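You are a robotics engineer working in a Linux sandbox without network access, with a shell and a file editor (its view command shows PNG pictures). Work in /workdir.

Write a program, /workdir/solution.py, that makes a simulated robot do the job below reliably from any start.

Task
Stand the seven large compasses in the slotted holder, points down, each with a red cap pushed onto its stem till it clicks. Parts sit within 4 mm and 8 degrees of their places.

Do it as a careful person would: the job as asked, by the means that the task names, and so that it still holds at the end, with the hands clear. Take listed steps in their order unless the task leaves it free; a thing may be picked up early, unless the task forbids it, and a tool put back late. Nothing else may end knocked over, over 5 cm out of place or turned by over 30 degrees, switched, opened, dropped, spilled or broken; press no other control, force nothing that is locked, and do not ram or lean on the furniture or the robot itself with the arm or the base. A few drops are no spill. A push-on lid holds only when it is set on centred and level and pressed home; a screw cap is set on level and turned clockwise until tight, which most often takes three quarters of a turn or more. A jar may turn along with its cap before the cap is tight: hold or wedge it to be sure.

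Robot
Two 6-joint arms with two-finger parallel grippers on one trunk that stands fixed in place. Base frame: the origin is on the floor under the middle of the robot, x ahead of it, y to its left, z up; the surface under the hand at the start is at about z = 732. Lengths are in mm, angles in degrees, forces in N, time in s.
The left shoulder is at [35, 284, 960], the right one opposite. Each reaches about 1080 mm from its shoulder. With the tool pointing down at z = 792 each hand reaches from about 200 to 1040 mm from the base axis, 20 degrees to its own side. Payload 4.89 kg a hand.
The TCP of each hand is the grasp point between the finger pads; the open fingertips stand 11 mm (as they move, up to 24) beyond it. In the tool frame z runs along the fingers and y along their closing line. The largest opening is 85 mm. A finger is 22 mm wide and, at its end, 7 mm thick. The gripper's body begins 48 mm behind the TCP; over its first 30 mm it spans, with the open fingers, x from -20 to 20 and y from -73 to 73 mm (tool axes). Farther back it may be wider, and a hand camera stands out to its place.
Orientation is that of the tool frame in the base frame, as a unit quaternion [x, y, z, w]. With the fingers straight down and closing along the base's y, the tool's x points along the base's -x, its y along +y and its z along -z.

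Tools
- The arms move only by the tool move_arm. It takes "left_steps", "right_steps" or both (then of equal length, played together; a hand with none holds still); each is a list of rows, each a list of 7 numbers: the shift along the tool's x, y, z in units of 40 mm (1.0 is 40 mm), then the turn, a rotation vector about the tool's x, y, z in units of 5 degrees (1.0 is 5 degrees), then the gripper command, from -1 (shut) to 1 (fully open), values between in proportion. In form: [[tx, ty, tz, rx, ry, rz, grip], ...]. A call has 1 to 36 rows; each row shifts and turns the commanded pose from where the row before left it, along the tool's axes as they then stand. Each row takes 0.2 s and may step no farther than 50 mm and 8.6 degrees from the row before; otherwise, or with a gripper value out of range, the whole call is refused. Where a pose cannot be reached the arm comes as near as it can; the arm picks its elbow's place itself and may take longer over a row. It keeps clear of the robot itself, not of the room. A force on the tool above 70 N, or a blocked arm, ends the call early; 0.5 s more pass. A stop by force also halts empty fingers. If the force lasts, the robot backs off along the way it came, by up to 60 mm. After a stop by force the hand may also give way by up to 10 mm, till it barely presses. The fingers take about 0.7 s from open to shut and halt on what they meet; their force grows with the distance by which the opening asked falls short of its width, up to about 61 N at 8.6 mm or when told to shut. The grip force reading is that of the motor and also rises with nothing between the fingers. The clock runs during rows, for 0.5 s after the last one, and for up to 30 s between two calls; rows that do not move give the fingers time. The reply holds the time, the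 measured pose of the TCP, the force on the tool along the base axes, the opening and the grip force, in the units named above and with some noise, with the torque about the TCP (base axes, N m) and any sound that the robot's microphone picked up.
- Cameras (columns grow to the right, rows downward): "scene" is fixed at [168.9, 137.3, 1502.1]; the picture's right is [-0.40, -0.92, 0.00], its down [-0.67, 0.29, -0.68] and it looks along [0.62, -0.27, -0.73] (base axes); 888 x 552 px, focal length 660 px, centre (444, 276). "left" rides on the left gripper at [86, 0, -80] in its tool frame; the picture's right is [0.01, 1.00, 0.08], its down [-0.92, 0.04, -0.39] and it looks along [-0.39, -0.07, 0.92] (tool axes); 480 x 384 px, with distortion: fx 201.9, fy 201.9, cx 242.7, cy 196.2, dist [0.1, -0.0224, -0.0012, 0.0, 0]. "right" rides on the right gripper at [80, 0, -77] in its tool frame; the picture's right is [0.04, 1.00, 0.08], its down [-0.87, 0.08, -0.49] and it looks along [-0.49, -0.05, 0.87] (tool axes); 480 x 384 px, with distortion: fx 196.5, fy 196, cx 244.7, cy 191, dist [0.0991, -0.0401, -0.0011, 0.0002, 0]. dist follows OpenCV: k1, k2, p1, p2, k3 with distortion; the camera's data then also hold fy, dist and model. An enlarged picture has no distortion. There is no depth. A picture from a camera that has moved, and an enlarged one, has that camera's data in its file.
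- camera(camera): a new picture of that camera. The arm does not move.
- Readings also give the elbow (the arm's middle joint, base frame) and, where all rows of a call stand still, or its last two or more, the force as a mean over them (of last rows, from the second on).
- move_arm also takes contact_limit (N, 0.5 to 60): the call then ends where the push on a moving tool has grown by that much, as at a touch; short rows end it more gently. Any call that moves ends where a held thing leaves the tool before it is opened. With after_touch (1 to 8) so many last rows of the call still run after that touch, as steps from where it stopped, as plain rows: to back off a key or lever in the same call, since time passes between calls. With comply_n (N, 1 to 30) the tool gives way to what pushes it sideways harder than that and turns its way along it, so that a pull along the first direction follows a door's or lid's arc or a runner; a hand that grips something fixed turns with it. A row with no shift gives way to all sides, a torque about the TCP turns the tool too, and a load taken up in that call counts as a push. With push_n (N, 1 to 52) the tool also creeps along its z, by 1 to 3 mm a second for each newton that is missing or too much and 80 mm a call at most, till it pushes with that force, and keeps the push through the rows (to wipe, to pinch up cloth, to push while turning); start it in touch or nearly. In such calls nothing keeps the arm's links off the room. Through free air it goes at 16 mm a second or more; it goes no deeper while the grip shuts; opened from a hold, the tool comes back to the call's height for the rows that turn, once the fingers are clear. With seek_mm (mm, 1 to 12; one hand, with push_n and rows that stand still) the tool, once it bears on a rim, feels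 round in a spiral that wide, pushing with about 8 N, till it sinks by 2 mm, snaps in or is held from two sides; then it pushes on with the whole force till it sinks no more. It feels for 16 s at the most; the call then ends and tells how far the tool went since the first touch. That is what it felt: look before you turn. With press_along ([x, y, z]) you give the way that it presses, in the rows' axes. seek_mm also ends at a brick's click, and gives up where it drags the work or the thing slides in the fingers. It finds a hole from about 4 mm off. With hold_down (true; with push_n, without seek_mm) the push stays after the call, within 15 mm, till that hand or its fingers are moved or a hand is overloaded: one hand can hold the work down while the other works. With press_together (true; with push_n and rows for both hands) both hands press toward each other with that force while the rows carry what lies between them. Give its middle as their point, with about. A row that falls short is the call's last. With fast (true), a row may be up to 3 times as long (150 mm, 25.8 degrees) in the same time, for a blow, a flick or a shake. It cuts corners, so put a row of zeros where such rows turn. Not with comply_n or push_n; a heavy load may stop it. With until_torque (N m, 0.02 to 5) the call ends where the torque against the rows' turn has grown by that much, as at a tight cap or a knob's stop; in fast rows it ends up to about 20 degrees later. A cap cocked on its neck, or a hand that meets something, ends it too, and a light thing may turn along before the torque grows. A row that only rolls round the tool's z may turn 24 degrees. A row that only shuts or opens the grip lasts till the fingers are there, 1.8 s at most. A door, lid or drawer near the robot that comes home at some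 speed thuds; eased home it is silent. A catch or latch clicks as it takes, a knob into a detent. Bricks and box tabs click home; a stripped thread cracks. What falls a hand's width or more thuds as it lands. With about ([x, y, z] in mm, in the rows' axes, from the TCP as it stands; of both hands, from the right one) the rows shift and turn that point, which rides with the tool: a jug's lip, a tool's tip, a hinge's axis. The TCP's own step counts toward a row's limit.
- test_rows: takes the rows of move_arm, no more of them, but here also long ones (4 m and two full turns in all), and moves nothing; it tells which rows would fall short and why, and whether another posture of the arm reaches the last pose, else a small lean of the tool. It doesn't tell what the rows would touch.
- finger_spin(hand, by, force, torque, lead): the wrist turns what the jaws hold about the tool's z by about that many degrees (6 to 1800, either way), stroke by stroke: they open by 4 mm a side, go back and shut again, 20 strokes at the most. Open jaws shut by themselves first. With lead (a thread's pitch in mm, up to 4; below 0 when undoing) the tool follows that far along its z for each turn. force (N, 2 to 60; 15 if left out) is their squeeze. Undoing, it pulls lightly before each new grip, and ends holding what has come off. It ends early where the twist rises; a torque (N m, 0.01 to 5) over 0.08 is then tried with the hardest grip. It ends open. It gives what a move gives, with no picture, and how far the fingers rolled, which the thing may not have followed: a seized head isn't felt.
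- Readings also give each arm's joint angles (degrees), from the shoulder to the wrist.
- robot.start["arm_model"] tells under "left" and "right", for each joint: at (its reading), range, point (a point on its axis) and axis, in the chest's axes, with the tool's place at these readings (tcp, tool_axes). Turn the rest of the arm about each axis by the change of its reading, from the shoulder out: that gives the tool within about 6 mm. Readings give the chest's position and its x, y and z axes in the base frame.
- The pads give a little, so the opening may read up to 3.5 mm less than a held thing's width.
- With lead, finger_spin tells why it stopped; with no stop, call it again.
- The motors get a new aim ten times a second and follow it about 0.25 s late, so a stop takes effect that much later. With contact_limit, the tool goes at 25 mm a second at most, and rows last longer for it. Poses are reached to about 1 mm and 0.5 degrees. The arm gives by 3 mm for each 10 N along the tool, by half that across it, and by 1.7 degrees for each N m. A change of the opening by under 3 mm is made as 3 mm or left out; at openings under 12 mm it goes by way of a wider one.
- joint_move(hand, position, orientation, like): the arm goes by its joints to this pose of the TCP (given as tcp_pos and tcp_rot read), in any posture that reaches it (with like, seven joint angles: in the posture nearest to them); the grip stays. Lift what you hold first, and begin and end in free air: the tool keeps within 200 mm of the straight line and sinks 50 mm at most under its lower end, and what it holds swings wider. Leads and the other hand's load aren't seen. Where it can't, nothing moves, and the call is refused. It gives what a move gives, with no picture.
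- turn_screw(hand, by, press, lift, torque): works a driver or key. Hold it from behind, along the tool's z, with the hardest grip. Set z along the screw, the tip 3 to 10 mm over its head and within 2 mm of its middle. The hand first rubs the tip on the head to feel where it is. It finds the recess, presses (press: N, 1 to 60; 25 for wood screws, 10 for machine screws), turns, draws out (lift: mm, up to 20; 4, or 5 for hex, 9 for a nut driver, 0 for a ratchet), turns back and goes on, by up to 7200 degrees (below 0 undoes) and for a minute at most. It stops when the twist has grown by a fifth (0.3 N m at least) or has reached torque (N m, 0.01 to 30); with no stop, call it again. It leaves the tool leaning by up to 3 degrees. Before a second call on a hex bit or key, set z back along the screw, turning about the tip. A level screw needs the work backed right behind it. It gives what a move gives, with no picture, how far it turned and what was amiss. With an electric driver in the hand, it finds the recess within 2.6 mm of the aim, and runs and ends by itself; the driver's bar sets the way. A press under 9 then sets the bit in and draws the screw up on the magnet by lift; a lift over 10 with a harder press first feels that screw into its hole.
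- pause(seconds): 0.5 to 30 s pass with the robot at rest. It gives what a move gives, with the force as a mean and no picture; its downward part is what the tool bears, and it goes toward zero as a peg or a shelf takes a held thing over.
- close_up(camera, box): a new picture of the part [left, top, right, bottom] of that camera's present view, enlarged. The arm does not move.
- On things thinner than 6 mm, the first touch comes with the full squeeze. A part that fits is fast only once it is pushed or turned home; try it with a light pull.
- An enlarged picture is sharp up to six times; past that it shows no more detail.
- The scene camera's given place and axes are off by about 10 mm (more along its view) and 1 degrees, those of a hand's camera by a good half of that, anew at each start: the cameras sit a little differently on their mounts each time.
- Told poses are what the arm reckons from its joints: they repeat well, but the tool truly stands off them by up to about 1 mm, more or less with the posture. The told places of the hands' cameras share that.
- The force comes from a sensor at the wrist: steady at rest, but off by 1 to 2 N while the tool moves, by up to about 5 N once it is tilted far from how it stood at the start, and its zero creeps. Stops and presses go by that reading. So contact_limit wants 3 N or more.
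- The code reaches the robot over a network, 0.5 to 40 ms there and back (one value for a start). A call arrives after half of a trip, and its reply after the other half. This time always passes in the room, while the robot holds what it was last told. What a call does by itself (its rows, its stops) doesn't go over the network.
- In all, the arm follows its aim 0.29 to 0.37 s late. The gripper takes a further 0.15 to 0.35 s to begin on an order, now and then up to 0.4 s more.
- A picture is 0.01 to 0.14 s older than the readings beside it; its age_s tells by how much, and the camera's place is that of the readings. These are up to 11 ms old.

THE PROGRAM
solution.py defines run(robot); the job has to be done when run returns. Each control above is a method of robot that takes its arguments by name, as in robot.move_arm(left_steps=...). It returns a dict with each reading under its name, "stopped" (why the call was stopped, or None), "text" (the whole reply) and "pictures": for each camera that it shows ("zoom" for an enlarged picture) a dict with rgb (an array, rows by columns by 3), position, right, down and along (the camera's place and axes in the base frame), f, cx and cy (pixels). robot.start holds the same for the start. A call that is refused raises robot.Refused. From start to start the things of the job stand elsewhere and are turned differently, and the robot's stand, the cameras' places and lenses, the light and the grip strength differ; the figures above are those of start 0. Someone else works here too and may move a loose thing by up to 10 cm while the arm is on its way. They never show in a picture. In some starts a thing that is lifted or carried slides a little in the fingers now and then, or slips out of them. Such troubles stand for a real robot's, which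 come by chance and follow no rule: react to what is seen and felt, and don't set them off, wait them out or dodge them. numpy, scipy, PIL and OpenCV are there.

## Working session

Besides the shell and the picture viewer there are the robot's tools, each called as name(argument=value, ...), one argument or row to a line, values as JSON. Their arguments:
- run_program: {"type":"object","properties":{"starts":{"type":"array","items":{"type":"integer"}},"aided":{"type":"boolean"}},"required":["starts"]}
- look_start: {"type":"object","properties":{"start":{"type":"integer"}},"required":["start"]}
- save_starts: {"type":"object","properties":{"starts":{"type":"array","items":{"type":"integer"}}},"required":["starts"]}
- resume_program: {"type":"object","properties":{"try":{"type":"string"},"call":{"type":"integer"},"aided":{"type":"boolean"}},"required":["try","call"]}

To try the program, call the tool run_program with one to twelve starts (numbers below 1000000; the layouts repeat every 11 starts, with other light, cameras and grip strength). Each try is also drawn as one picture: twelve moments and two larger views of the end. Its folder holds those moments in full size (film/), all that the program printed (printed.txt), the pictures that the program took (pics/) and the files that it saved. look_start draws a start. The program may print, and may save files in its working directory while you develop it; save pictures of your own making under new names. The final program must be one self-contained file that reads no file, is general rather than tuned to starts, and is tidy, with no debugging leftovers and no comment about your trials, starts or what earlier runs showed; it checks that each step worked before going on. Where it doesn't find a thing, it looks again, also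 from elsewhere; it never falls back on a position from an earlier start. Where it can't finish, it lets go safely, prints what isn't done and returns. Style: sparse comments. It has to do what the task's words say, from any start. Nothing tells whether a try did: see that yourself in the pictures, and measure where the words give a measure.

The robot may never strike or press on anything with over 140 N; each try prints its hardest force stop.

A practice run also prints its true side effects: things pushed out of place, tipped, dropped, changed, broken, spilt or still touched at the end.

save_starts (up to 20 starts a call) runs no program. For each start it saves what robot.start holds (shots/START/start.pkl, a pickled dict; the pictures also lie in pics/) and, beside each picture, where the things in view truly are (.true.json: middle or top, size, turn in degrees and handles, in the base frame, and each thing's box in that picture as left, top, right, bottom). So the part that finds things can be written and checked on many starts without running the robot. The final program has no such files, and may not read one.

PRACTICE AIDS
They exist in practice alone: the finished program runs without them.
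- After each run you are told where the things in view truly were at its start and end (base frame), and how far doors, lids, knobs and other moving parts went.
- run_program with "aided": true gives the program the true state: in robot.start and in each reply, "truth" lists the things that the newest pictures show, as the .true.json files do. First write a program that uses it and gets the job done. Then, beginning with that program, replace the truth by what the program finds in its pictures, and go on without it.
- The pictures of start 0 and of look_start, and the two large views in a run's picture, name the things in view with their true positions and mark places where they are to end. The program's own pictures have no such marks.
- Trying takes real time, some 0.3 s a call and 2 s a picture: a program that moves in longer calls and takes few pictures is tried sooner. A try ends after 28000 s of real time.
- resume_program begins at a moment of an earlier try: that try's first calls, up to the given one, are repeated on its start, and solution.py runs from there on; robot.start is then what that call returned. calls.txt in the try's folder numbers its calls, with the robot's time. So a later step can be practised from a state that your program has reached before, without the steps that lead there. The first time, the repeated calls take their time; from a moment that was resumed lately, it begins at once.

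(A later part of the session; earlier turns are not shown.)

```bash
cd /workdir && cat src/c1_fit.py src/c2_room.py
```

```text
# ---------------------------------------------------------------- shapes and their poses in pictures

def circle(z, radius, n=24):
    a = np.arange(n) * 2 * np.pi / n
    return np.c_[radius * np.cos(a), radius * np.sin(a), np.full(n, z)]


def section(z, a, b, cut=0.0, x=0.0):
    """The corners of a rectangle of half sides a and b with bevelled edges."""
    return np.array([(x + i * u, j * v, z) for i in (-1, 1) for j in (-1, 1) for u, v in ((a, b - cut), (a - cut, b))])


def part(tone, *sections):
    return tone, np.vstack(sections)


# A shape is a list of convex parts. A compass has its origin at the top of the stem and its points
# toward -z; a cap has its origin in the middle and its mouth toward -z.
HEAD = [part("blue", circle(0, STEM_RADIUS), circle(-18, STEM_RADIUS)),
        part("blue", circle(-18, STEM_RADIUS), section(-22, 5, 4.2, 2.2)),
        part("blue", section(-22, 5, 4.2, 2.2), section(-26, 8.7, 5.4, 2.2), section(-30, 10.6, 5.8, 2),
             section(-41, 11, 5.8, 1.4), section(-60, 10, 5.8, 1), section(-HEAD_LENGTH, 9, 5, 1))]
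LEGS = [part("metal", section(-HEAD_LENGTH, 3.55, 2.3, 0.3, side * 4.25), section(-133, 2.2, 2.2, 0.3, side * 2.9))
        for side in (-1, 1)] + [part("metal", section(-133, 5.3, 2.6, 0.3), section(-145.5, 5.3, 2.6, 0.3))]
CAP = [part("red", circle(-CAP_LENGTH / 2, CAP_RADIUS), circle(CAP_LENGTH / 2, CAP_RADIUS))]
SLOT_X = (np.arange(COUNT) - (COUNT - 1) / 2) * PITCH
SLOTS = [part("dark", section(0, 9, 3.6, x=x)) for x in SLOT_X]


class Boxes:
    """Boxes, each given as a pose and its low and high corners."""

    def __init__(self, boxes):
        self.R = np.reshape([T[:3, :3] for T, _, _ in boxes], (-1, 3, 3))
        self.middle = np.reshape([apply(T, np.add(lo, hi) / 2) for T, lo, hi in boxes], (-1, 1, 3))
        self.half = np.reshape([np.abs(np.subtract(hi, lo)) / 2 for _, lo, hi in boxes], (-1, 1, 3))

    def distance(self, balls):
        """The gap between each box and the nearest of the spheres."""
        d = np.abs((balls[:, :3] - self.middle) @ self.R) - self.half
        return (norm(np.maximum(d, 0)) + np.minimum(d.max(-1), 0) - balls[:, 3]).min(1)

    def hide(self, eye, points):
        a, b = (eye - self.middle) @ self.R, (points - self.middle) @ self.R
        d = np.where(np.abs(b - a) < 1e-9, 1e-9, b - a)
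        t0, t1 = (-self.half - a) / d, (self.half - a) / d
        enter, leave = np.minimum(t0, t1).max(-1), np.maximum(t0, t1).min(-1)
        return np.any((enter < leave) & (enter < 1) & (leave > 0), 0)


def hull(pixels):
    return cv2.convexHull(np.float32(pixels), returnPoints=False).ravel()


def outline(shape, T, view):
    """Visible points of the shape's outline (in its own frame), their outward normals in the picture, their tones."""
    points, normals, owners, polygons = [], [], [], []
    for k, (_, corners) in enumerate(shape):
        uv = view.project(apply(T, corners))
        ring = hull(uv)
        ring = np.r_[ring, ring[0]]
        side = np.diff(uv[ring], axis=0)
        out = unit(side)[:, ::-1] * [1, -1]
        run = np.r_[0, np.cumsum(norm(side))]
        at = np.linspace(0, run[-1], int(np.clip(run[-1] / 3, 4, 200)), endpoint=False)
        points.append(np.column_stack([np.interp(at, run, c) for c in corners[ring].T]))
        normals.append(out[np.minimum(np.searchsorted(run, at, "right"), len(out)) - 1])
        owners.append(np.full(len(at), k))
        polygons.append((out, np.sum(out * uv[ring[:-1]], 1)))
    points, normals, owners = np.vstack(points), np.vstack(normals), np.concatenate(owners)
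    world = apply(T, points)
    uv = view.project(world)
    keep = view.sees(world, 5) & ~view.hidden(world)
    for k, (out, limit) in enumerate(polygons):
        keep &= (owners == k) | (((uv + 2 * normals) @ out.T - limit).max(1) > 0)
    return points[keep], normals[keep], np.array([tone for tone, _ in shape])[owners[keep]]


def edge_profiles(view, uv, normals, tones, reach):
    """Along each normal, at whole pixels from -reach to reach: the colour's slope, and whether the tones suit."""
    grid = uv[:, None] + np.arange(-reach - 3, reach + 4)[:, None] * normals[:, None]
    aside = normals[:, None, ::-1] * [1.2, -1.2]
    colour = sum(sample(view.colour, grid + k * aside) for k in (-1, 0, 1)) / 3
    slope = norm(colour[:, 4:-2] - colour[:, 2:-4])
    suits = np.ones(slope.shape)
    for tone in set(tones) - {"metal"}:
        rows = tones == tone
        t = sample(view.tones["light" if tone == "dark" else tone], grid[rows])
        inner, outer = t[:, :-6], t[:, 6:]
        if tone == "dark":
            suits[rows] = np.clip((t[:, 5:-1] - t[:, 1:-5]) / 0.15, 0, 1)
        else:
            suits[rows] = np.clip(inner / 0.05 - 1, 0, 1) * np.clip((0.7 * inner - outer) / 0.07, 0, 1)
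    return slope, suits


def edge_planes(shape, T, view, reach):
    """Outline points with an edge within reach (mm), the normals of those edges' planes of sight, and how many sought."""
    points, normals, tones = outline(shape, T, view)
    if not len(points):
        return points, points, 0
    uv = view.project(apply(T, points))
    n = int(np.clip(reach * view.scale(apply(T, points.mean(0))), 2, 60)) + 1
    slope, suits = edge_profiles(view, uv, normals, tones, n)
    before, here, after = slope[:, :-2], slope[:, 1:-1], slope[:, 2:]
    steps = np.arange(1 - n, n)
    score = (here >= before) * (here > after) * here / (here + 25) * suits[:, 1:-1]
    best = np.arange(len(uv)), (score * np.exp(-0.7 * (steps / n) ** 2)).argmax(1)
    offset = steps[best[1]] + 0.5 * (after - before)[best] / np.maximum((2 * here - before - after)[best], 1e-6)
    found = score[best] > 0.14
    uv, normals = (uv + offset[:, None] * normals)[found], normals[found]
    return points[found], unit(np.cross(view.rays(uv), view.rays(uv + normals[:, ::-1] * [1, -1]))), len(found)


def fit(shape, T, views, spread, reach=2.5):
    """Draw the pose T onto the edges in the views, each of which may shift by about its slack.

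    spread is how far the pose may be off (mm and degrees, in its own axes). Gives the pose and,
    for each view, the share of the outline that lies on an edge (nan if too little of it shows).
    """
    first, size = T, 6 + 3 * len(views)
    stiffness = 1 / np.r_[spread, np.repeat([v.slack for v in views], 3)] ** 2
    start = np.ravel([v.shift for v in views])
    for step in (1, 0.7, 0.4, 0.2, 0.1):
        edges = [edge_planes(shape, T, view, reach * step) for view in views]
        for _ in range(4):
            A = np.diag(stiffness)
            b = -stiffness * np.r_[untwist(inv(first) @ T), np.ravel([v.shift for v in views]) - start]
            shares = []
            for k, (view, (points, planes, sought)) in enumerate(zip(views, edges)):
                world = apply(T, points)
                miss = np.sum(planes * (world - view.eye), 1)
                grain = np.maximum(0.8 / view.scale(world), 0.12)
                weight = 1 / (2 * grain) ** 2 / (1 + (miss / np.maximum(1.5 * grain, reach * step / 2)) ** 2) ** 2
                J = np.zeros((len(points), size))
                J[:, :3] = planes @ T[:3, :3]
                J[:, 3:6] = np.radians(np.cross(points, J[:, :3]))
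                J[:, 6 + 3 * k:9 + 3 * k] = -planes
                A += J.T @ (J * weight[:, None])
                b -= J.T @ (miss * weight)
                shares.append(np.sum(np.abs(miss) < 2.5 * grain) / sought if sought >= 12 else np.nan)
            x = np.linalg.solve(A, b)
            T = T @ twist(x[:6])
            for view, shift in zip(views, x[6:].reshape(-1, 3)):
                view.shift = view.shift + shift
    return T, np.array(shares)


def silhouette(shape, T, view, shrink, size, origin=(0, 0)):
    mask = np.zeros(size, np.uint8)
    for _, corners in shape:
        uv = (view.project(apply(T, corners)) + 0.5) * shrink - 0.5 - origin
        cv2.fillConvexPoly(mask, np.int32(np.clip(uv[hull(uv)], -4000, 4000) * 16), 1, shift=4)
    return mask


def search(shape, guesses, view, radius, taken=()):
    """Slide the silhouette of each guessed pose over the view's patches of its tone, by up to radius (mm).

    Gives for each guess how well it covers them (1 at best, 0.5 if it is hidden) and the pixel at which its middle then lies.
    """
    tone, corners = shape[0][0], np.vstack([c for _, c in shape])
    middle = shape[-1][1].mean(0)
    scale = view.scale(apply(guesses[0], middle))
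    shrink = min(1.0, 2.5 / scale)
    image = np.clip((view.tones[tone] - 0.07) / 0.08, 0, 1)
    image = cv2.resize(image, None, fx=shrink, fy=shrink, interpolation=cv2.INTER_AREA)
    for T in taken:
        image[silhouette(shape, T, view, shrink, image.shape) > 0] = 0
    n = int(radius * scale * shrink) + 1
    outlines = np.array([view.project(apply(T, corners)) for T in guesses]) * shrink
    cells = np.moveaxis(np.mgrid[:image.shape[0]:2, :image.shape[1]:2][::-1], 0, -1) + 1.0
    near = np.all((cells > outlines.min((0, 1)) - n - 6) & (cells < outlines.max((0, 1)) + n + 6), -1)
    shown = np.ones(near.shape, np.float32)
    shown[near] = ~view.hidden(view.eye + view.rays(cells[near] / shrink - 0.5) * norm(apply(guesses[0], middle) - view.eye))
    shown = np.kron(shown, np.ones((2, 2), np.float32))[:image.shape[0], :image.shape[1]]
    image = np.dstack([image - 0.5, image]) * shown[..., None]
    scores, pixels = [], []
    for T, uv in zip(guesses, outlines):
        origin = np.floor(uv.min(0)) - 6
        width, height = np.int32(np.minimum(uv.max(0) - origin + 7, 400))
        inside = silhouette(shape, T, view, shrink, (height, width), origin)
        rim = cv2.dilate(inside, np.ones((9, 9), np.uint8)) - inside
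        window = cv2.warpAffine(image, np.c_[np.eye(2), n - origin], (width + 2 * n, height + 2 * n))
        match = cv2.matchTemplate(window, np.float32(np.dstack([inside, -0.6 * rim]) / max(inside.sum(), 1)), cv2.TM_CCORR)
        _, score, _, at = cv2.minMaxLoc(match + 0.5 - 0.02 * np.hypot(*np.mgrid[-n:n + 1, -n:n + 1]) / n)
        scores.append(score)
        pixels.append(view.project(apply(T, middle)) + (np.array(at) - n) / shrink)
    return np.array(scores), np.array(pixels)


def locate(shape, guesses, views, radius, spread, taken=(), doubts=0.0):
    """The guess that covers the patches best in all views, moved to where their lines of sight meet."""
    results = [search(shape, guesses, view, radius, taken) for view in views]
    best = np.argmax(sum(scores for scores, _ in results) - doubts)
    middle = apply(guesses[best], shape[-1][1].mean(0))
    A, b = np.diag(1 / np.square(spread)), np.zeros(3)
    for view, (scores, pixels) in zip(views, results):
        ray = view.rays(pixels[best])
        across = (np.eye(3) - np.outer(ray, ray)) * np.clip(8 * (scores[best] - 0.5), 0, 1)
        A, b = A + across, b + across @ (view.eye - middle)
    return moved(guesses[best], np.linalg.solve(A, b)), np.array([scores[best] for scores, _ in results])


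def anchor(shape, T, view, radius):
    """Shift the view so that the shape at T lies on its patch; tells if there is one."""
    (score,), (pixel,) = search(shape, [T], view, radius)
    ray, to = view.rays(pixel), apply(T, shape[-1][1].mean(0)) - view.eye
    view.shift = view.shift + to - ray * (ray @ to)
    return score > 0.5


def uncertainty(lines):
    """How loosely lines of sight, each as long as its view is sharp, fix a point in the level plane."""
    return np.trace(np.linalg.inv(sum(np.eye(3) * (r @ r) - np.outer(r, r) for r in lines) + 1e-4 * np.eye(3))[:2, :2])


def swing_legs(T, views):
    """Tilt a compass about its head to where its legs lie on the most edges."""
    pivot = pose(p=[0, 0, -40])
    tilts = np.array([(a, b, 0) for a in np.arange(-2.5, 2.6, 0.1) for b in np.arange(-2.5, 2.6, 0.1)])
    score = -0.01 * norm(tilts) ** 2
    for view in views:
        points, normals, tones = outline(LEGS, T, view)
        if len(points) >= 12:
            uv = view.project(apply(T, points))
            slope, _ = edge_profiles(view, uv, normals, tones, 40)
            rate = [np.sum((view.project(apply(T @ pivot @ turn(axis, 1) @ inv(pivot), points)) - uv) * normals, 1)
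                    for axis in (EX, EY)]
            at = np.int32(np.clip(np.round(tilts[:, :2] @ rate) + 40, 0, 80))
            score += (slope / (slope + 15))[np.arange(len(uv)), at].mean(1)
    return T @ pivot @ turn(tilts[score.argmax()], 1) @ inv(pivot)


def fit_compass(T, views, spread, reach=2.5):
    T, shares = fit(HEAD, T, views, spread, reach)
    if not np.any(shares > 0.4):
        return T, shares
    return fit(HEAD + LEGS, swing_legs(T, views), views, spread, 0.7)


def mouth_evidence(T, view):
    """Which end of a cap the view faces (-1: the one taken for the mouth), how squarely, and how dark a hole it shows."""
    facing = unit(view.eye - T[:3, 3]) @ T[:3, 2]
    end = np.sign(facing)
    rings = apply(T, [circle(end * CAP_LENGTH / 2, r) for r in (1.0, 3.4)])
    if not view.sees(rings, 2).all() or view.hidden(rings[1]).any():
        return end, 0.0, 0.0
    shifts = np.array(list(itertools.product(np.linspace(-1.2, 1.2, 9), repeat=2))) * view.scale(T[:3, 3])
    light = np.log(sample(view.colour[..., 0], view.project(rings) + shifts[:, None, None]) + 10)
    return end, abs(facing), np.max(np.percentile(light[:, 1], 12, axis=1) - light[:, 0].mean(1))


# ---------------------------------------------------------------- clearance and paths

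def fingertip(opening):
    """How far the fingertips stand beyond the TCP; the fingers swing on parallel links."""
    return np.sqrt(57.0 ** 2 - (opening / 2 - 6.3) ** 2) - 33.0


def row_of_balls(a, b, radius, count):
    return np.c_[np.linspace(a, b, count), np.full(count, radius)]


def place_balls(T, balls):
    return np.c_[apply(T, balls[:, :3]), balls[:, 3]]


@functools.lru_cache(None)
def hand_balls(opening):
    """Spheres that cover the fingers, and the rest of the gripper with its camera, in the tool frame."""
    tip, y = fingertip(opening), opening / 2
    fingers = [row_of_balls((x, s * (y + out), tip - back), (x, s * (y + out), tip - 36), radius, 6)
               for s in (-1, 1) for x, out, back, radius in ((-6.5, 4, 4, 5), (6.5, 4, 4, 5), (0, 8, 9, 7))]
    body = [row_of_balls((0, 0, -110), (0, 0, -140), 40, 2), row_of_balls((45, 0, -122), (65, 0, -112), 11, 2),
            row_of_balls((85, 0, -96), (85, 0, -96), 28, 1)]
    for s in (-1, 1):
        body += [row_of_balls((0, s * (y + 16), tip - 50), (0, s * 56, -82), 16, 5),
                 row_of_balls((0, s * 15, -78), (0, s * 25, -90), 29, 2),
                 row_of_balls((-41, s * 10, -90), (-41, s * 10, -120), 18, 3)]
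        body += [row_of_balls((x, s * (y + 9), tip - 48), (x, s * 13, -70), 10, 5) for x in (-11, 11)]
    return np.vstack(fingers), np.vstack(body)


def finger_boxes(T, opening):
    tip, y = fingertip(opening), opening / 2
    return [(T, (-x, s * (y - 1.2), tip - 45), (x, s * (y + out), tip - back))
            for s in (-1, 1) for x, out, back in ((12, 8.5, 2), (9, 8.5, -1), (8.5, 15, 4))]


def pads_middle(view, opening):
    """Where along the tool's y a hand's own view shows the middle between its pads, by their mirror symmetry."""
    step, y = 0.05, np.arange(-400, 401) * 0.05
    grid = np.stack(np.broadcast_arrays(11.0, y, fingertip(opening) - np.arange(5, 13, 0.2)[:, None]), -1)
    light = np.log(sample(view.colour[..., 1], view.project(apply(view.tool, grid), view.told @ view.camera.mount)).mean(0) + 8)
    slope = np.tanh(30 * ndimage.gaussian_filter1d(light, 4, order=1))
    out, middles = np.arange(int((opening / 2 - 0.2) / step), int((opening / 2 + 7) / step)), np.arange(330, 471)
    return y[middles[np.argmin((slope[middles[:, None] + out] * slope[middles[:, None] - out]).sum(1))]]


def ball_gap(a, b):
    return (cdist(a[:, :3], b[:, :3]) - a[:, 3:] - b[:, 3]).min()


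def balls_hide(balls, eye, points):
    way = points - eye
    to = balls[:, :3] - eye
    t = np.clip(to @ way.T / np.sum(way * way, 1), 0, 1)
    return np.any(norm(to[:, None] - t[..., None] * way) < balls[:, 3:], 0)


class Room:
    """What the arms have to keep clear of. The holder's frame lies on its top, with y toward the front."""

    def __init__(self):
        self.table, self.holder, self.litter = TABLE_GUESS, None, UNSEEN_HEIGHT
        self.solid = self.scenery = self.pegs = Boxes([])
        self.filled = np.zeros(COUNT, bool)

    def furnish(self, holder, leaflet):
        self.holder, self.table, self.litter = holder, holder[2, 3] - HOLDER_HEIGHT, LITTER_HEIGHT
        wood = [(holder, (-170, -16, -26), (170, 16, -0.5))]
        wood += [(holder, (s * 152, -16, -HOLDER_HEIGHT), (s * 170, 16, -20)) for s in (-1, 1)]
        wall = (holder, (-500, -900, -200), (500, -280, 900))
        self.scenery = Boxes(wood + [leaflet])
        self.solid = Boxes(wood + [leaflet, wall])
        self.pegs = Boxes([(holder, (x - 11, -6, 0), (x + 11, 6, HEAD_LENGTH + 5)) for x in SLOT_X])

    def seat(self, slot):
        """The pose of a compass that stands in this slot."""
        return self.holder @ pose(p=[SLOT_X[slot], 0, HEAD_LENGTH])

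    def standing(self, target):
        """The compasses that stand in the holder, but for one at the target."""
        seats = [self.seat(slot) for slot in np.flatnonzero(self.filled)]
        return Boxes([(seat, *box) for seat in seats if norm((seat[:3, 3] - target) * [1, 1, 0.2]) > 20
                      for box in (((-11, -6, -HEAD_LENGTH), (11, 6, -22)), ((-6, -6, -22), (6, 6, 8)),
                                  ((-6, -3, -145), (6, 3, -85)))])

    def screens(self, target):
        return [self.scenery.hide, self.standing(target).hide]

    def gaps(self, arm, q, opening, load=None, low=False):
        """The gap between the arm and the room, and those to the places of the standing compasses.

        With low, the fingers may go down among the things on the table.
        """
        T = arm.chain.forward(q)
        links = arm.chain.balls(q)
        fingers, body = (place_balls(T, balls) for balls in hand_balls(opening))
        if load is not None:
            fingers = np.vstack([fingers, place_balls(T, load)])
        whole = np.vstack([links + [0, 0, 0, 8], body, fingers])
        high = whole[:-len(fingers)] if low else whole
        gap = min((high[:, 2] - high[:, 3])[12:].min() - self.table - self.litter, (body[:, 0] - body[:, 3]).min() - 170,
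                  ball_gap(whole[len(links):], links[:22]) - 8, *self.solid.distance(whole[3:]))
        return gap, self.pegs.distance(whole)

    def gap(self, arm, q, opening, load=None, low=False):
        gap, pegs = self.gaps(arm, q, opening, load, low)
        return min([gap, *pegs[self.filled[:len(pegs)]]])

    def route(self, arm, goal, other):
        """Joint waypoints to the pose goal, clear of the room and of the spheres other; None if there are none."""
        start, end = arm.joints, arm.chain.solve(goal)
        if end is None:
            return None

        def gap(q):
            return min(self.gap(arm, q, arm.span, arm.load), ball_gap(arm.balls(q), other) - 25)

        spare = gap(start), gap(end)
        if spare[1] < -1:
            return None

        def clear(a, b):
            line = np.linspace(a, b, int(np.abs((b - a) * JOINT_REACH).sum() / 12) + 2)[1:]
            for q in (*line[::-5], *line):
                near = [g - 1.5 + np.abs((q - e) * JOINT_REACH).max() / 8 for g, e in zip(spare, (start, end))]
                if gap(q) < min(TRAVEL_GAP, *near):
                    return False
            return True

        def raised(T, shift):
            return arm.chain.solve(moved(T, shift))

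        here = arm.pose
        ways = [[]]
        for height in (40, 90, 160, 250):
            for back in (0, 0.4):
                a, b = (raised(T, height * (UP - back * unit(flat(T[:3, 3] - arm.chain.base)))) for T in (here, goal))
                ways += [[a], [b], [a, b], [a, arm.home_joints, b]]
        random = np.random.default_rng(0)
        ways += [[(start + end) / 2 + random.normal(0, [12, 15, 20, 30, 25, 30]) - [0, 12, 0, 0, 0, 0]] for _ in range(60)]
        ways = [[start, *way, end] for way in ways if all(q is not None and arm.chain.slack(q) >= 0 for q in way)]
        for way in sorted(ways, key=lambda way: norm(np.diff(way, axis=0) * JOINT_REACH).sum()):
            if all(clear(a, b) for a, b in zip(way, way[1:])):
                return way
        return None
```

```bash
cd /workdir && cat src/d_arm.py src/e_plan.py
```

```text
# ---------------------------------------------------------------- the robot

class Eye(Camera):
    """A camera that takes pictures; arm is the arm it rides on, if any."""

    def __init__(self, robot, name, arm=None):
        super().__init__(name)
        self.robot, self.arm = robot, arm
        self.first = View(self, robot.start["pictures"][name])
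        self.bracket = inv(arm.pose) @ self.first.told if arm else None

    def preview(self, tool=None):
        """The view's geometry, now or with the tool at that pose."""
        view = copy.copy(self.first)
        if self.arm:
            view.told = (self.arm.pose if tool is None else tool) @ self.bracket
        return view

    def _view(self, picture):
        view = View(self, picture)
        view.tool = view.told @ inv(self.bracket) if self.arm else None
        return view

    def wide(self):
        return self._view(self.robot.camera(camera=self.name)["pictures"][self.name])

    def zoom(self, points, margin=4.0):
        """An enlarged picture that holds these points and that many millimetres around them."""
        view = self.preview()
        points = np.reshape(points, (-1, 3))
        uv = view.project(points)
        extent = np.ptp(uv, axis=0) + 2 * margin * view.scale(points).max()
        half = view.size * np.clip((extent / view.size).max(), 1 / 6, 1) / 2
        middle = np.clip((uv.min(0) + uv.max(0)) / 2, half, view.size - half)
        box = [int(round(v)) for v in (*(middle - half), *(middle + half))]
        return self._view(self.robot.close_up(camera=self.name, box=box)["pictures"]["zoom"])


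class Arm:
    def __init__(self, robot, name, readings):
        self.robot, self.name, self.readings = robot, name, readings
        self.chain = Chain(robot.start["arm_model"][name], robot.start["chest position"])
        self.eye = Eye(robot, name, self)
        self.opening, self.held, self.exit = OPEN, None, []
        self.home = frame([430, 0.72 * self.chain.base[1], TABLE_GUESS + 390], -UP, -EX)
        self.home_joints = self.chain.solve(self.home)

    def _read(self, key):
        return np.array(self.readings[f"{self.name}_{key}"], float)

    @property
    def pose(self):
        return pose(Rotation.from_quat(self._read("tcp_rot")).as_matrix(), self._read("tcp_pos"))

    @property
    def joints(self):
        return np.delete(self._read("joint angles"), 2)

    @property
    def width(self):
        return float(self._read("grip_width"))

    @property
    def force(self):
        return self._read("wrist_force")

    @property
    def span(self):
        return round(max(self.width, 0))

    @property
    def load(self):
        return self.held and place_balls(self.held.pose, self.held.kind.balls)

    def balls(self, q=None):
        q = self.joints if q is None else q
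        hand = [*hand_balls(self.span)] + ([] if self.load is None else [self.load])
        return np.vstack([self.chain.balls(q), place_balls(self.chain.forward(q), np.vstack(hand))])

    def screens(self, eye, tool=None, opening=None):
        """Tests for what the arm hides from that eye, now or with its tool at that pose."""
        q, tool = (self.joints, self.pose) if tool is None else (self.chain.solve(tool), tool)
        opening = self.span if opening is None else opening
        balls = np.vstack([self.chain.balls(q), place_balls(tool, hand_balls(opening)[1])]) * [1, 1, 1, 0.92]
        balls = balls[norm(balls[:, :3] - eye) > balls[:, 3] + 12]
        return [functools.partial(balls_hide, balls), Boxes(finger_boxes(tool, opening)).hide]

    def aims(self, place, target):
        """Tool poses, with their joint angles, that put the camera at place with target in its picture; handiest first."""
        z = unit(target - place)
        level, back = frame(place, z, np.cross(UP + 0.01 * EX, z)), inv(self.eye.bracket @ self.eye.mount)
        found, now = [], self.joints
        for roll, (tip, pan) in itertools.product(range(0, 360, 30), ((-14, 0), (-30, 0), (-16, 28), (-16, -28))):
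            T = level @ turn(UP, roll) @ turn(EX, tip) @ turn(EY, pan) @ back
            q = self.chain.solve(T)
            if q is not None and T[2, 2] < 0.1:
                found.append((norm(q - now) + abs(pan) + abs(tip) - 3 * min(self.chain.slack(q), 20), T, q))
        return [(T, q) for _, T, q in sorted(found, key=lambda f: f[0])]

    def _play(self, steps, **options):
        grip = 2 * self.opening / OPEN - 1
        rows = [[float(x) for x in (*(v[:3] / 40), *(v[3:] / 5), grip)] for v in steps]
        reply = self.robot.move_arm(**{f"{self.name}_steps": rows}, **options)
        self.readings.update(reply)
        return reply

    def follow(self, poses, **options):
        for i in range(0, len(poses), 36):
            part = [self.pose] + poses[i:i + 36]
            reply = self._play([untwist(inv(a) @ b) for a, b in zip(part, part[1:])], **options)
            if reply["stopped"]:
                break
        return reply

    def line(self, goal, mm=20.0, degrees=5.0, **options):
        return self.follow(straight(self.pose, goal, mm, degrees) + [goal], **options)

    def sweep(self, way, goal):
        """Follow joint waypoints to the pose goal."""
        poses = [self.pose]
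        for a, b in zip(way, way[1:]):
            for q in np.linspace(a, b, int(np.abs((b - a) * JOINT_REACH).sum() / 4) + 2)[1:]:
                T = self.chain.forward(q)
                step = untwist(inv(poses[-1]) @ T)
                if norm(step[:3]) > 28 or norm(step[3:]) > 6.3:
                    poses.append(T)
        return self.follow(poses[1:] + [goal, goal])

    def shift(self, by, mm=20.0, **options):
        return self.line(moved(self.pose, by), mm, **options)

    def nudge(self, by):
        """Shift the commanded pose, which under load lies beyond the measured one."""
        return self._play([np.r_[by @ self.pose[:3, :3], 0, 0, 0], np.zeros(6)])

    def jaws(self, opening):
        self.opening = opening
        return self._play(np.zeros((2, 6)))


# ---------------------------------------------------------------- things and grasps

@dataclasses.dataclass(frozen=True, eq=False)
class Kind:
    name: str
    tone: str
    shape: list  # what shows by its tone
    solid: list
    balls: np.ndarray
    top: float  # z of the upper end in its own frame
    width: float  # between the fingers
    hover: float  # height of its origin over the seat before it goes in
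    rest: float  # the same once it is home
    fitting: list  # grasp styles for fitting it
    moving: list  # and for only moving it


COMPASSES = Kind("compass", "blue", HEAD, HEAD + LEGS,
                 np.vstack([row_of_balls((0, 0, -30), (0, 0, -54), 11, 3), row_of_balls((0, 0, -70), (0, 0, -149), 6, 9)]),
                 top=0.0, width=2 * STEM_RADIUS, hover=COMPASS_LENGTH - HEAD_LENGTH + 12, rest=0.0,
                 fitting=list(itertools.product((12, 20, 28, 38, 48), range(-36, 37, 9), [None])),
                 moving=list(itertools.product((-40, -20, 0, 20, 40), [0], (0, 180))))
CAPS = Kind("cap", "red", CAP, CAP, row_of_balls((0, 0, -6), (0, 0, 6), CAP_RADIUS, 3),
            top=CAP_LENGTH / 2, width=2 * CAP_RADIUS, hover=CAP_LENGTH / 2 + 10, rest=-7.0,
            fitting=list(itertools.product((0, 12, 25, 38, 48), range(-36, 37, 12), [None])),
            moving=list(itertools.product((-40, -20, 0, 20, 40), (-25, 0, 25), (0, 90, 180, 270))))


@dataclasses.dataclass(eq=False)
class Thing:
    kind: Kind
    pose: np.ndarray
    views: list = dataclasses.field(default_factory=list)
    mouth: float = 0.0  # how sure it is that a cap's mouth is toward -z

    @property
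    def middle(self):
        return apply(self.pose, self.kind.shape[-1][1].mean(0))

    @property
    def ends(self):
        return apply(self.pose, [(0, 0, self.kind.top), (0, 0, self.kind.solid[-1][1][:, 2].min())])


@dataclasses.dataclass(eq=False)
class Held:
    kind: Kind
    pose: np.ndarray  # in the tool frame
    source: np.ndarray  # the tool's pose when it was taken


@dataclasses.dataclass(eq=False)
class Grasp:
    arm: Arm
    tool: np.ndarray
    inward: np.ndarray  # the way along which the fingers come down round the thing
    depth: float  # how far they then reach past its axis
    opening: int
    style: tuple  # lean, roll and swivel
    cost: float
    crowded: np.ndarray  # slots whose compasses would be in the way

    @property
    def ready(self):
        return moved(self.tool, -14 * self.inward - 30 * self.tool[:3, 2])


def lying(kind, middle, yaw, pitch=0.0, roll=0.0):
    """A pose with the kind's middle at that point and its axis along yaw and pitch."""
    return frame(middle, heading(yaw, pitch), heading(yaw + 90)) @ turn(UP, roll) @ pose(p=-kind.shape[-1][1].mean(0))


def upright(T):
    """The nearest pose to T whose z axis points up."""
    axis = np.cross(T[:3, 2], UP)
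    return pose(turn(unit(axis), angle(T[:3, 2], UP))[:3, :3] @ T[:3, :3], T[:3, 3])


def gripped(hold):
    """A cap's pose in the tool, squared up with the pads: its x axis along their closing line."""
    return frame(hold[:3, 3], hold[:3, 2] * [1, 0, 1], EY)


def under_fingers(lean):
    """The pose in the tool of a cap on whose top the shut fingers bear, pointing down by that angle."""
    up = -heading(0, lean)
    return frame([7 * (lean < 90), 0, fingertip(0) - 4] - (4 + CAP_LENGTH / 2) * up, up, EY)


class Relief:
    """A height map, a cell to the millimetre, of what lies round the upper end of a thing."""

    REACH = 60

    def __init__(self, thing, others, table):
        n = 2 * self.REACH + 1
        self.corner = thing.ends[0, :2] - self.REACH
        if thing.kind is CAPS:
            floors = thing.ends[:, 2].min() - CAP_RADIUS * norm(thing.pose[:2, 2]) - np.array([0, BOARD_HEIGHT])
            table = next((z for z in floors if abs(z - table) < BOARD_HEIGHT / 2), min(table, floors[0]))
        self.height = np.zeros((n, n), np.float32)
        x, y = np.meshgrid(*(self.corner[:, None] + np.arange(n)))
        wood, bare, pegs = np.zeros((3, n, n), bool)
        for view in thing.views:
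            grid = np.stack([x, y, np.full(x.shape, table + BOARD_HEIGHT)], -1)
            uv = view.project(grid)
            shown = view.sees(grid) & ~view.hidden(grid.reshape(-1, 3)).reshape(n, n)
            shown &= ~ndimage.binary_dilation((sample(view.tones["red"], uv) > 0.09) | (sample(view.tones["blue"], uv) > 0.07))
            timber = shown & (sample(view.tones["wood"], uv) > 0.075)
            wood, bare = wood | timber, bare | (shown & ~timber)
            if thing.kind is CAPS:
                grey = shown & ~timber
                specks = ndimage.binary_opening(grey, np.ones((2, 2)))
                specks &= ~ndimage.binary_propagation(ndimage.binary_opening(grey, np.ones((7, 7))), mask=grey)
                pegs |= specks & (ndimage.uniform_filter(timber * 1.0, 11) > 0.3)
        board = ndimage.binary_closing(ndimage.binary_opening(wood & ~bare, np.ones((3, 3))), np.ones((7, 7)))
        self.height[board] = BOARD_HEIGHT
        self.height[pegs] = PEG_HEIGHT
        for other in others:
            for _, corners in other.kind.solid:
                points = apply(other.pose, corners)
                mask = np.zeros((n, n), np.uint8)
                cv2.fillConvexPoly(mask, np.int32(np.round(points[hull(points[:, :2]), :2] - self.corner)), 1)
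                self.height = np.maximum(self.height, mask * np.float32(points[:, 2].max() - table))
        self.height = cv2.dilate(self.height, np.ones((3, 3))) + table

    def clearance(self, points):
        i, j = np.int32(np.clip(np.round(points[..., :2] - self.corner), 0, 2 * self.REACH)).T
        return (points[..., 2] - self.height[j, i].T).min(-1)


@functools.lru_cache(None)
def finger_skin(opening, width):
    """Points on the ends of the fingers all along their way from that opening to that width."""
    tip = fingertip(opening)
    rim = [(s * (7 + 4 * np.sin(a)), tip - 4 + 4 * np.cos(a)) for s in (-1, 1) for a in np.radians([0, 30, 60, 90])]
    rim += [(x, tip) for x in (-3.5, 0, 3.5)] + [(s * 11, tip - back) for s in (-1, 1) for back in (8, 12, 17, 24, 32)]
    points = [(x, s * y, z) for x, z in rim for s in (-1, 1) for y in np.arange(opening / 2 + 7.5, width / 2, -2.3)]
    points += [(x, s * (opening / 2 + out), tip - back) for x in (-7, 0, 7) for s in (-1, 1)
               for out, back in ((10.5, 5), (14, 9), (14, 16), (14, 25))]
    return np.array(points)


def grasp_pose(thing, style, opening):
    """The tool's pose with the fingers just level with the thing's axis, and the way in.

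    The hand leans toward the upper end, rolls about the thing's axis and swivels about the way in.
    A swivel of None is the grasp for fitting the thing, which keeps to its upper end.
    """
    lean, roll, swivel = style
    axis = thing.pose[:3, 2]
    down = -UP if abs(axis[2]) < 0.95 else EX
    if swivel is None or thing.kind is COMPASSES:
        at, corner = thing.kind.top - np.clip(0.3 * (lean - 20), -6, 6 if thing.kind is COMPASSES else lean / 12), -7
        if lean < 0:
            at, corner = thing.kind.top - 10, 7
    else:
        at, corner = 0, -7 * np.sign(lean)
    base = frame(apply(thing.pose, [0, 0, at]), down - axis * (axis @ down), -axis) @ turn(EX, roll)
    if swivel is not None:
        base = frame(base[:3, 3], -UP, -axis + 0.01 * EX) @ turn(UP, swivel) @ turn(EX, roll)
    return base @ turn(EY, lean) @ pose(p=[-corner, 0, 4 - fingertip(opening)]) @ turn(EY, -lean) @ pose(
        p=[0, 0, -4]) @ turn(EY, lean), base[:3, 2]


class Planner:
    def __init__(self, room, arms):
        self.room, self.arms = room, arms

    def rate(self, arm, poses, opening, load=None, low=False):
        """The cost of working at these poses and the slots that have to be empty for it; None if it can't be done."""
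        cost, crowded = 0.0, np.zeros(COUNT, bool)
        joints = [arm.chain.solve(T) for T in poses]
        if any(q is None for q in joints) or np.ptp(joints, axis=0).max() > 60:
            return None
        for q in joints:
            gap, pegs = self.room.gaps(arm, q, opening, load, low)
            if gap < 1:
                return None
            crowded |= pegs < 3
            cost = max(cost, max(0, 1 - gap / 25) * 3 + max(0, 1 - arm.chain.slack(q) / 18) * 5)
        return cost, crowded

    def grasps(self, thing, relief, styles, arms=None):
        kind, found = thing.kind, []
        depths = np.arange(8.0, 0.4, -0.5)
        for style in styles:
            lean, roll, swivel = style
            across = np.radians(swivel or 0) * (abs(thing.pose[2, 2]) < 0.8)
            if roll and abs(np.sin(across)) > 0.5:
                continue
            width = round(kind.width * abs(np.cos(across)) + CAP_LENGTH * abs(np.sin(across)))
            spare, least = (0.4, 2.5 if swivel is None else 1.0) if kind is CAPS else (1.2, 3.0)
            choices = []
            for opening in (width + 11, max(width + 6, 13)):
                level, inward = grasp_pose(thing, style, opening)
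                skin = apply(level, finger_skin(opening, width))
                free = depths[relief.clearance(skin + depths[:, None, None] * inward) >= spare]
                if len(free) and free[0] >= least:
                    choices.append((max(0, 6 - free[0]) + (opening < width + 11) * 0.8, free[0], opening, level))
            if not choices:
                continue
            cost, depth, opening, level = min(choices, key=lambda c: c[0])
            cost += abs(lean - (38 if swivel is None else 0)) / 10 + abs(roll) / 12
            for arm in arms or self.arms:
                grasp = Grasp(arm, moved(level, depth * inward), inward, depth, opening, style, cost, None)
                rating = self.rate(arm, [grasp.tool, grasp.ready], opening, low=True)
                if rating and not (rating[1] & self.room.filled).any():
                    grasp.cost, grasp.crowded = cost + rating[0], rating[1]
                    found.append(grasp)
        return sorted(found, key=lambda g: g.cost)

    def layings(self, arm, spots):
        """Tool poses that lay the held thing level on the bare table, so that it can be taken for fitting."""
        kind, hold = arm.held.kind, arm.held.pose
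        leans = [frame(np.zeros(3), -UP, -EX) @ turn(EY, a) for a in sorted(range(-50, 51, 2), key=abs)]
        level = min(leans, key=lambda T: max(0.02, abs((T @ hold)[2, 2])))
        roomy = spots[::4, ::4].reshape(-1, 4)
        roomy = sorted(roomy[roomy[:, 3] > 22], key=lambda s: norm(s[:3] - arm.pose[:3, 3]) - 10 * min(s[3], 50))
        for spot, yaw in itertools.product(roomy[:60], sorted(range(-150, 181, 30), key=abs)):
            T = turn(UP, yaw) @ level
            under = place_balls(T, np.vstack([hand_balls(arm.span)[0], arm.load * [1, 1, 1, 0] + [0, 0, 0, 5]]))
            T = moved(T, spot[:3] - flat(apply(T @ hold, kind.top * UP)) - (under[:, 2] - under[:, 3]).min() * UP)
            thing = Thing(kind, T @ hold)
            cells = (np.linspace(*thing.ends, 9)[:, :2] - spots[0, 0, :2]) / (spots[1, 1, :2] - spots[0, 0, :2])
            rating = ndimage.map_coordinates(spots[..., 3], cells.T, order=1).min() > 15 and self.rate(
                arm, [T, moved(T, 30 * UP)], arm.span + 12, arm.load, low=True)
            if rating and rating[0] < 2 and not (rating[1] & self.room.filled).any():
                thing.pose = lying(kind, flat(thing.middle) + (spot[2] + 5.5) * UP, np.degrees(np.arctan2(*thing.pose[1::-1, 2])))
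                if any(g.cost < 4 for g in self.grasps(thing, Relief(thing, [], spot[2]), [(38, 0, None)])):
                    yield T

    def seatings(self, arm, kind, hold, slot, step=12):
        """Ways to fit a thing that sits in the tool as hold, the best first: cost, crowded slots, its pose when home."""
        found = []
        for yaw in (0, 180) if kind is COMPASSES else range(0, 360, step):
            home = self.room.seat(slot) @ turn(UP, yaw) @ pose(p=[0, 0, kind.rest])
            tool = home @ inv(hold)
            toward = -unit(flat(tool[:3, 2])) @ self.room.holder[:3, 1]
            if toward < 0.2 and tool[2, 2] > -0.9:
                continue
            rating = self.rate(arm, [tool, moved(tool, (kind.hover - kind.rest + 6) * UP)], 20)
            if rating:
                rating[1][slot] = False
                if not (rating[1] & self.room.filled).any():
                    found.append((rating[0] + 1 - toward, rating[1], home))
        return sorted(found, key=lambda f: f[0])

    def assign(self, things, options, slots):
        """The grasp and slot for the first thing that leave the others, taken in order, the best choices."""
        seatings = {}

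        def seating(i, grasp, slot):
            thing = things[i]
            hold = inv(grasp.tool) @ thing.pose
            key = (grasp.arm, grasp.style, slot, i == 0)
            if key not in seatings:
                seatings[key] = self.seatings(grasp.arm, thing.kind, hold, slot, 24)[:1]
            return seatings[key]

        def bits(mask):
            return frozenset(np.flatnonzero(mask))

        table = {(i, slot): sorted(((g.cost + s[0], bits(g.crowded | s[1]), g) for g in options[i][:24]
                                    for s in seating(i, g, slot)), key=lambda row: row[0])
                 for i in range(len(things)) for slot in slots}

        @functools.lru_cache(None)
        def best(i, used):
            if i == len(things) or len(used) == len(slots):
                return 0, None, None
            choices = [(30 + best(i + 1, used)[0], None, None)] if i else [(1e9, None, None)]
            for slot in set(slots) - used:
                for cost, crowded, grasp in table[i, slot]:
                    if not crowded & used:
                        choices.append((cost + best(i + 1, used | {slot})[0], grasp, slot))
                        break
            return min(choices, key=lambda c: c[0])

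        return best(0, frozenset())[1:]
```

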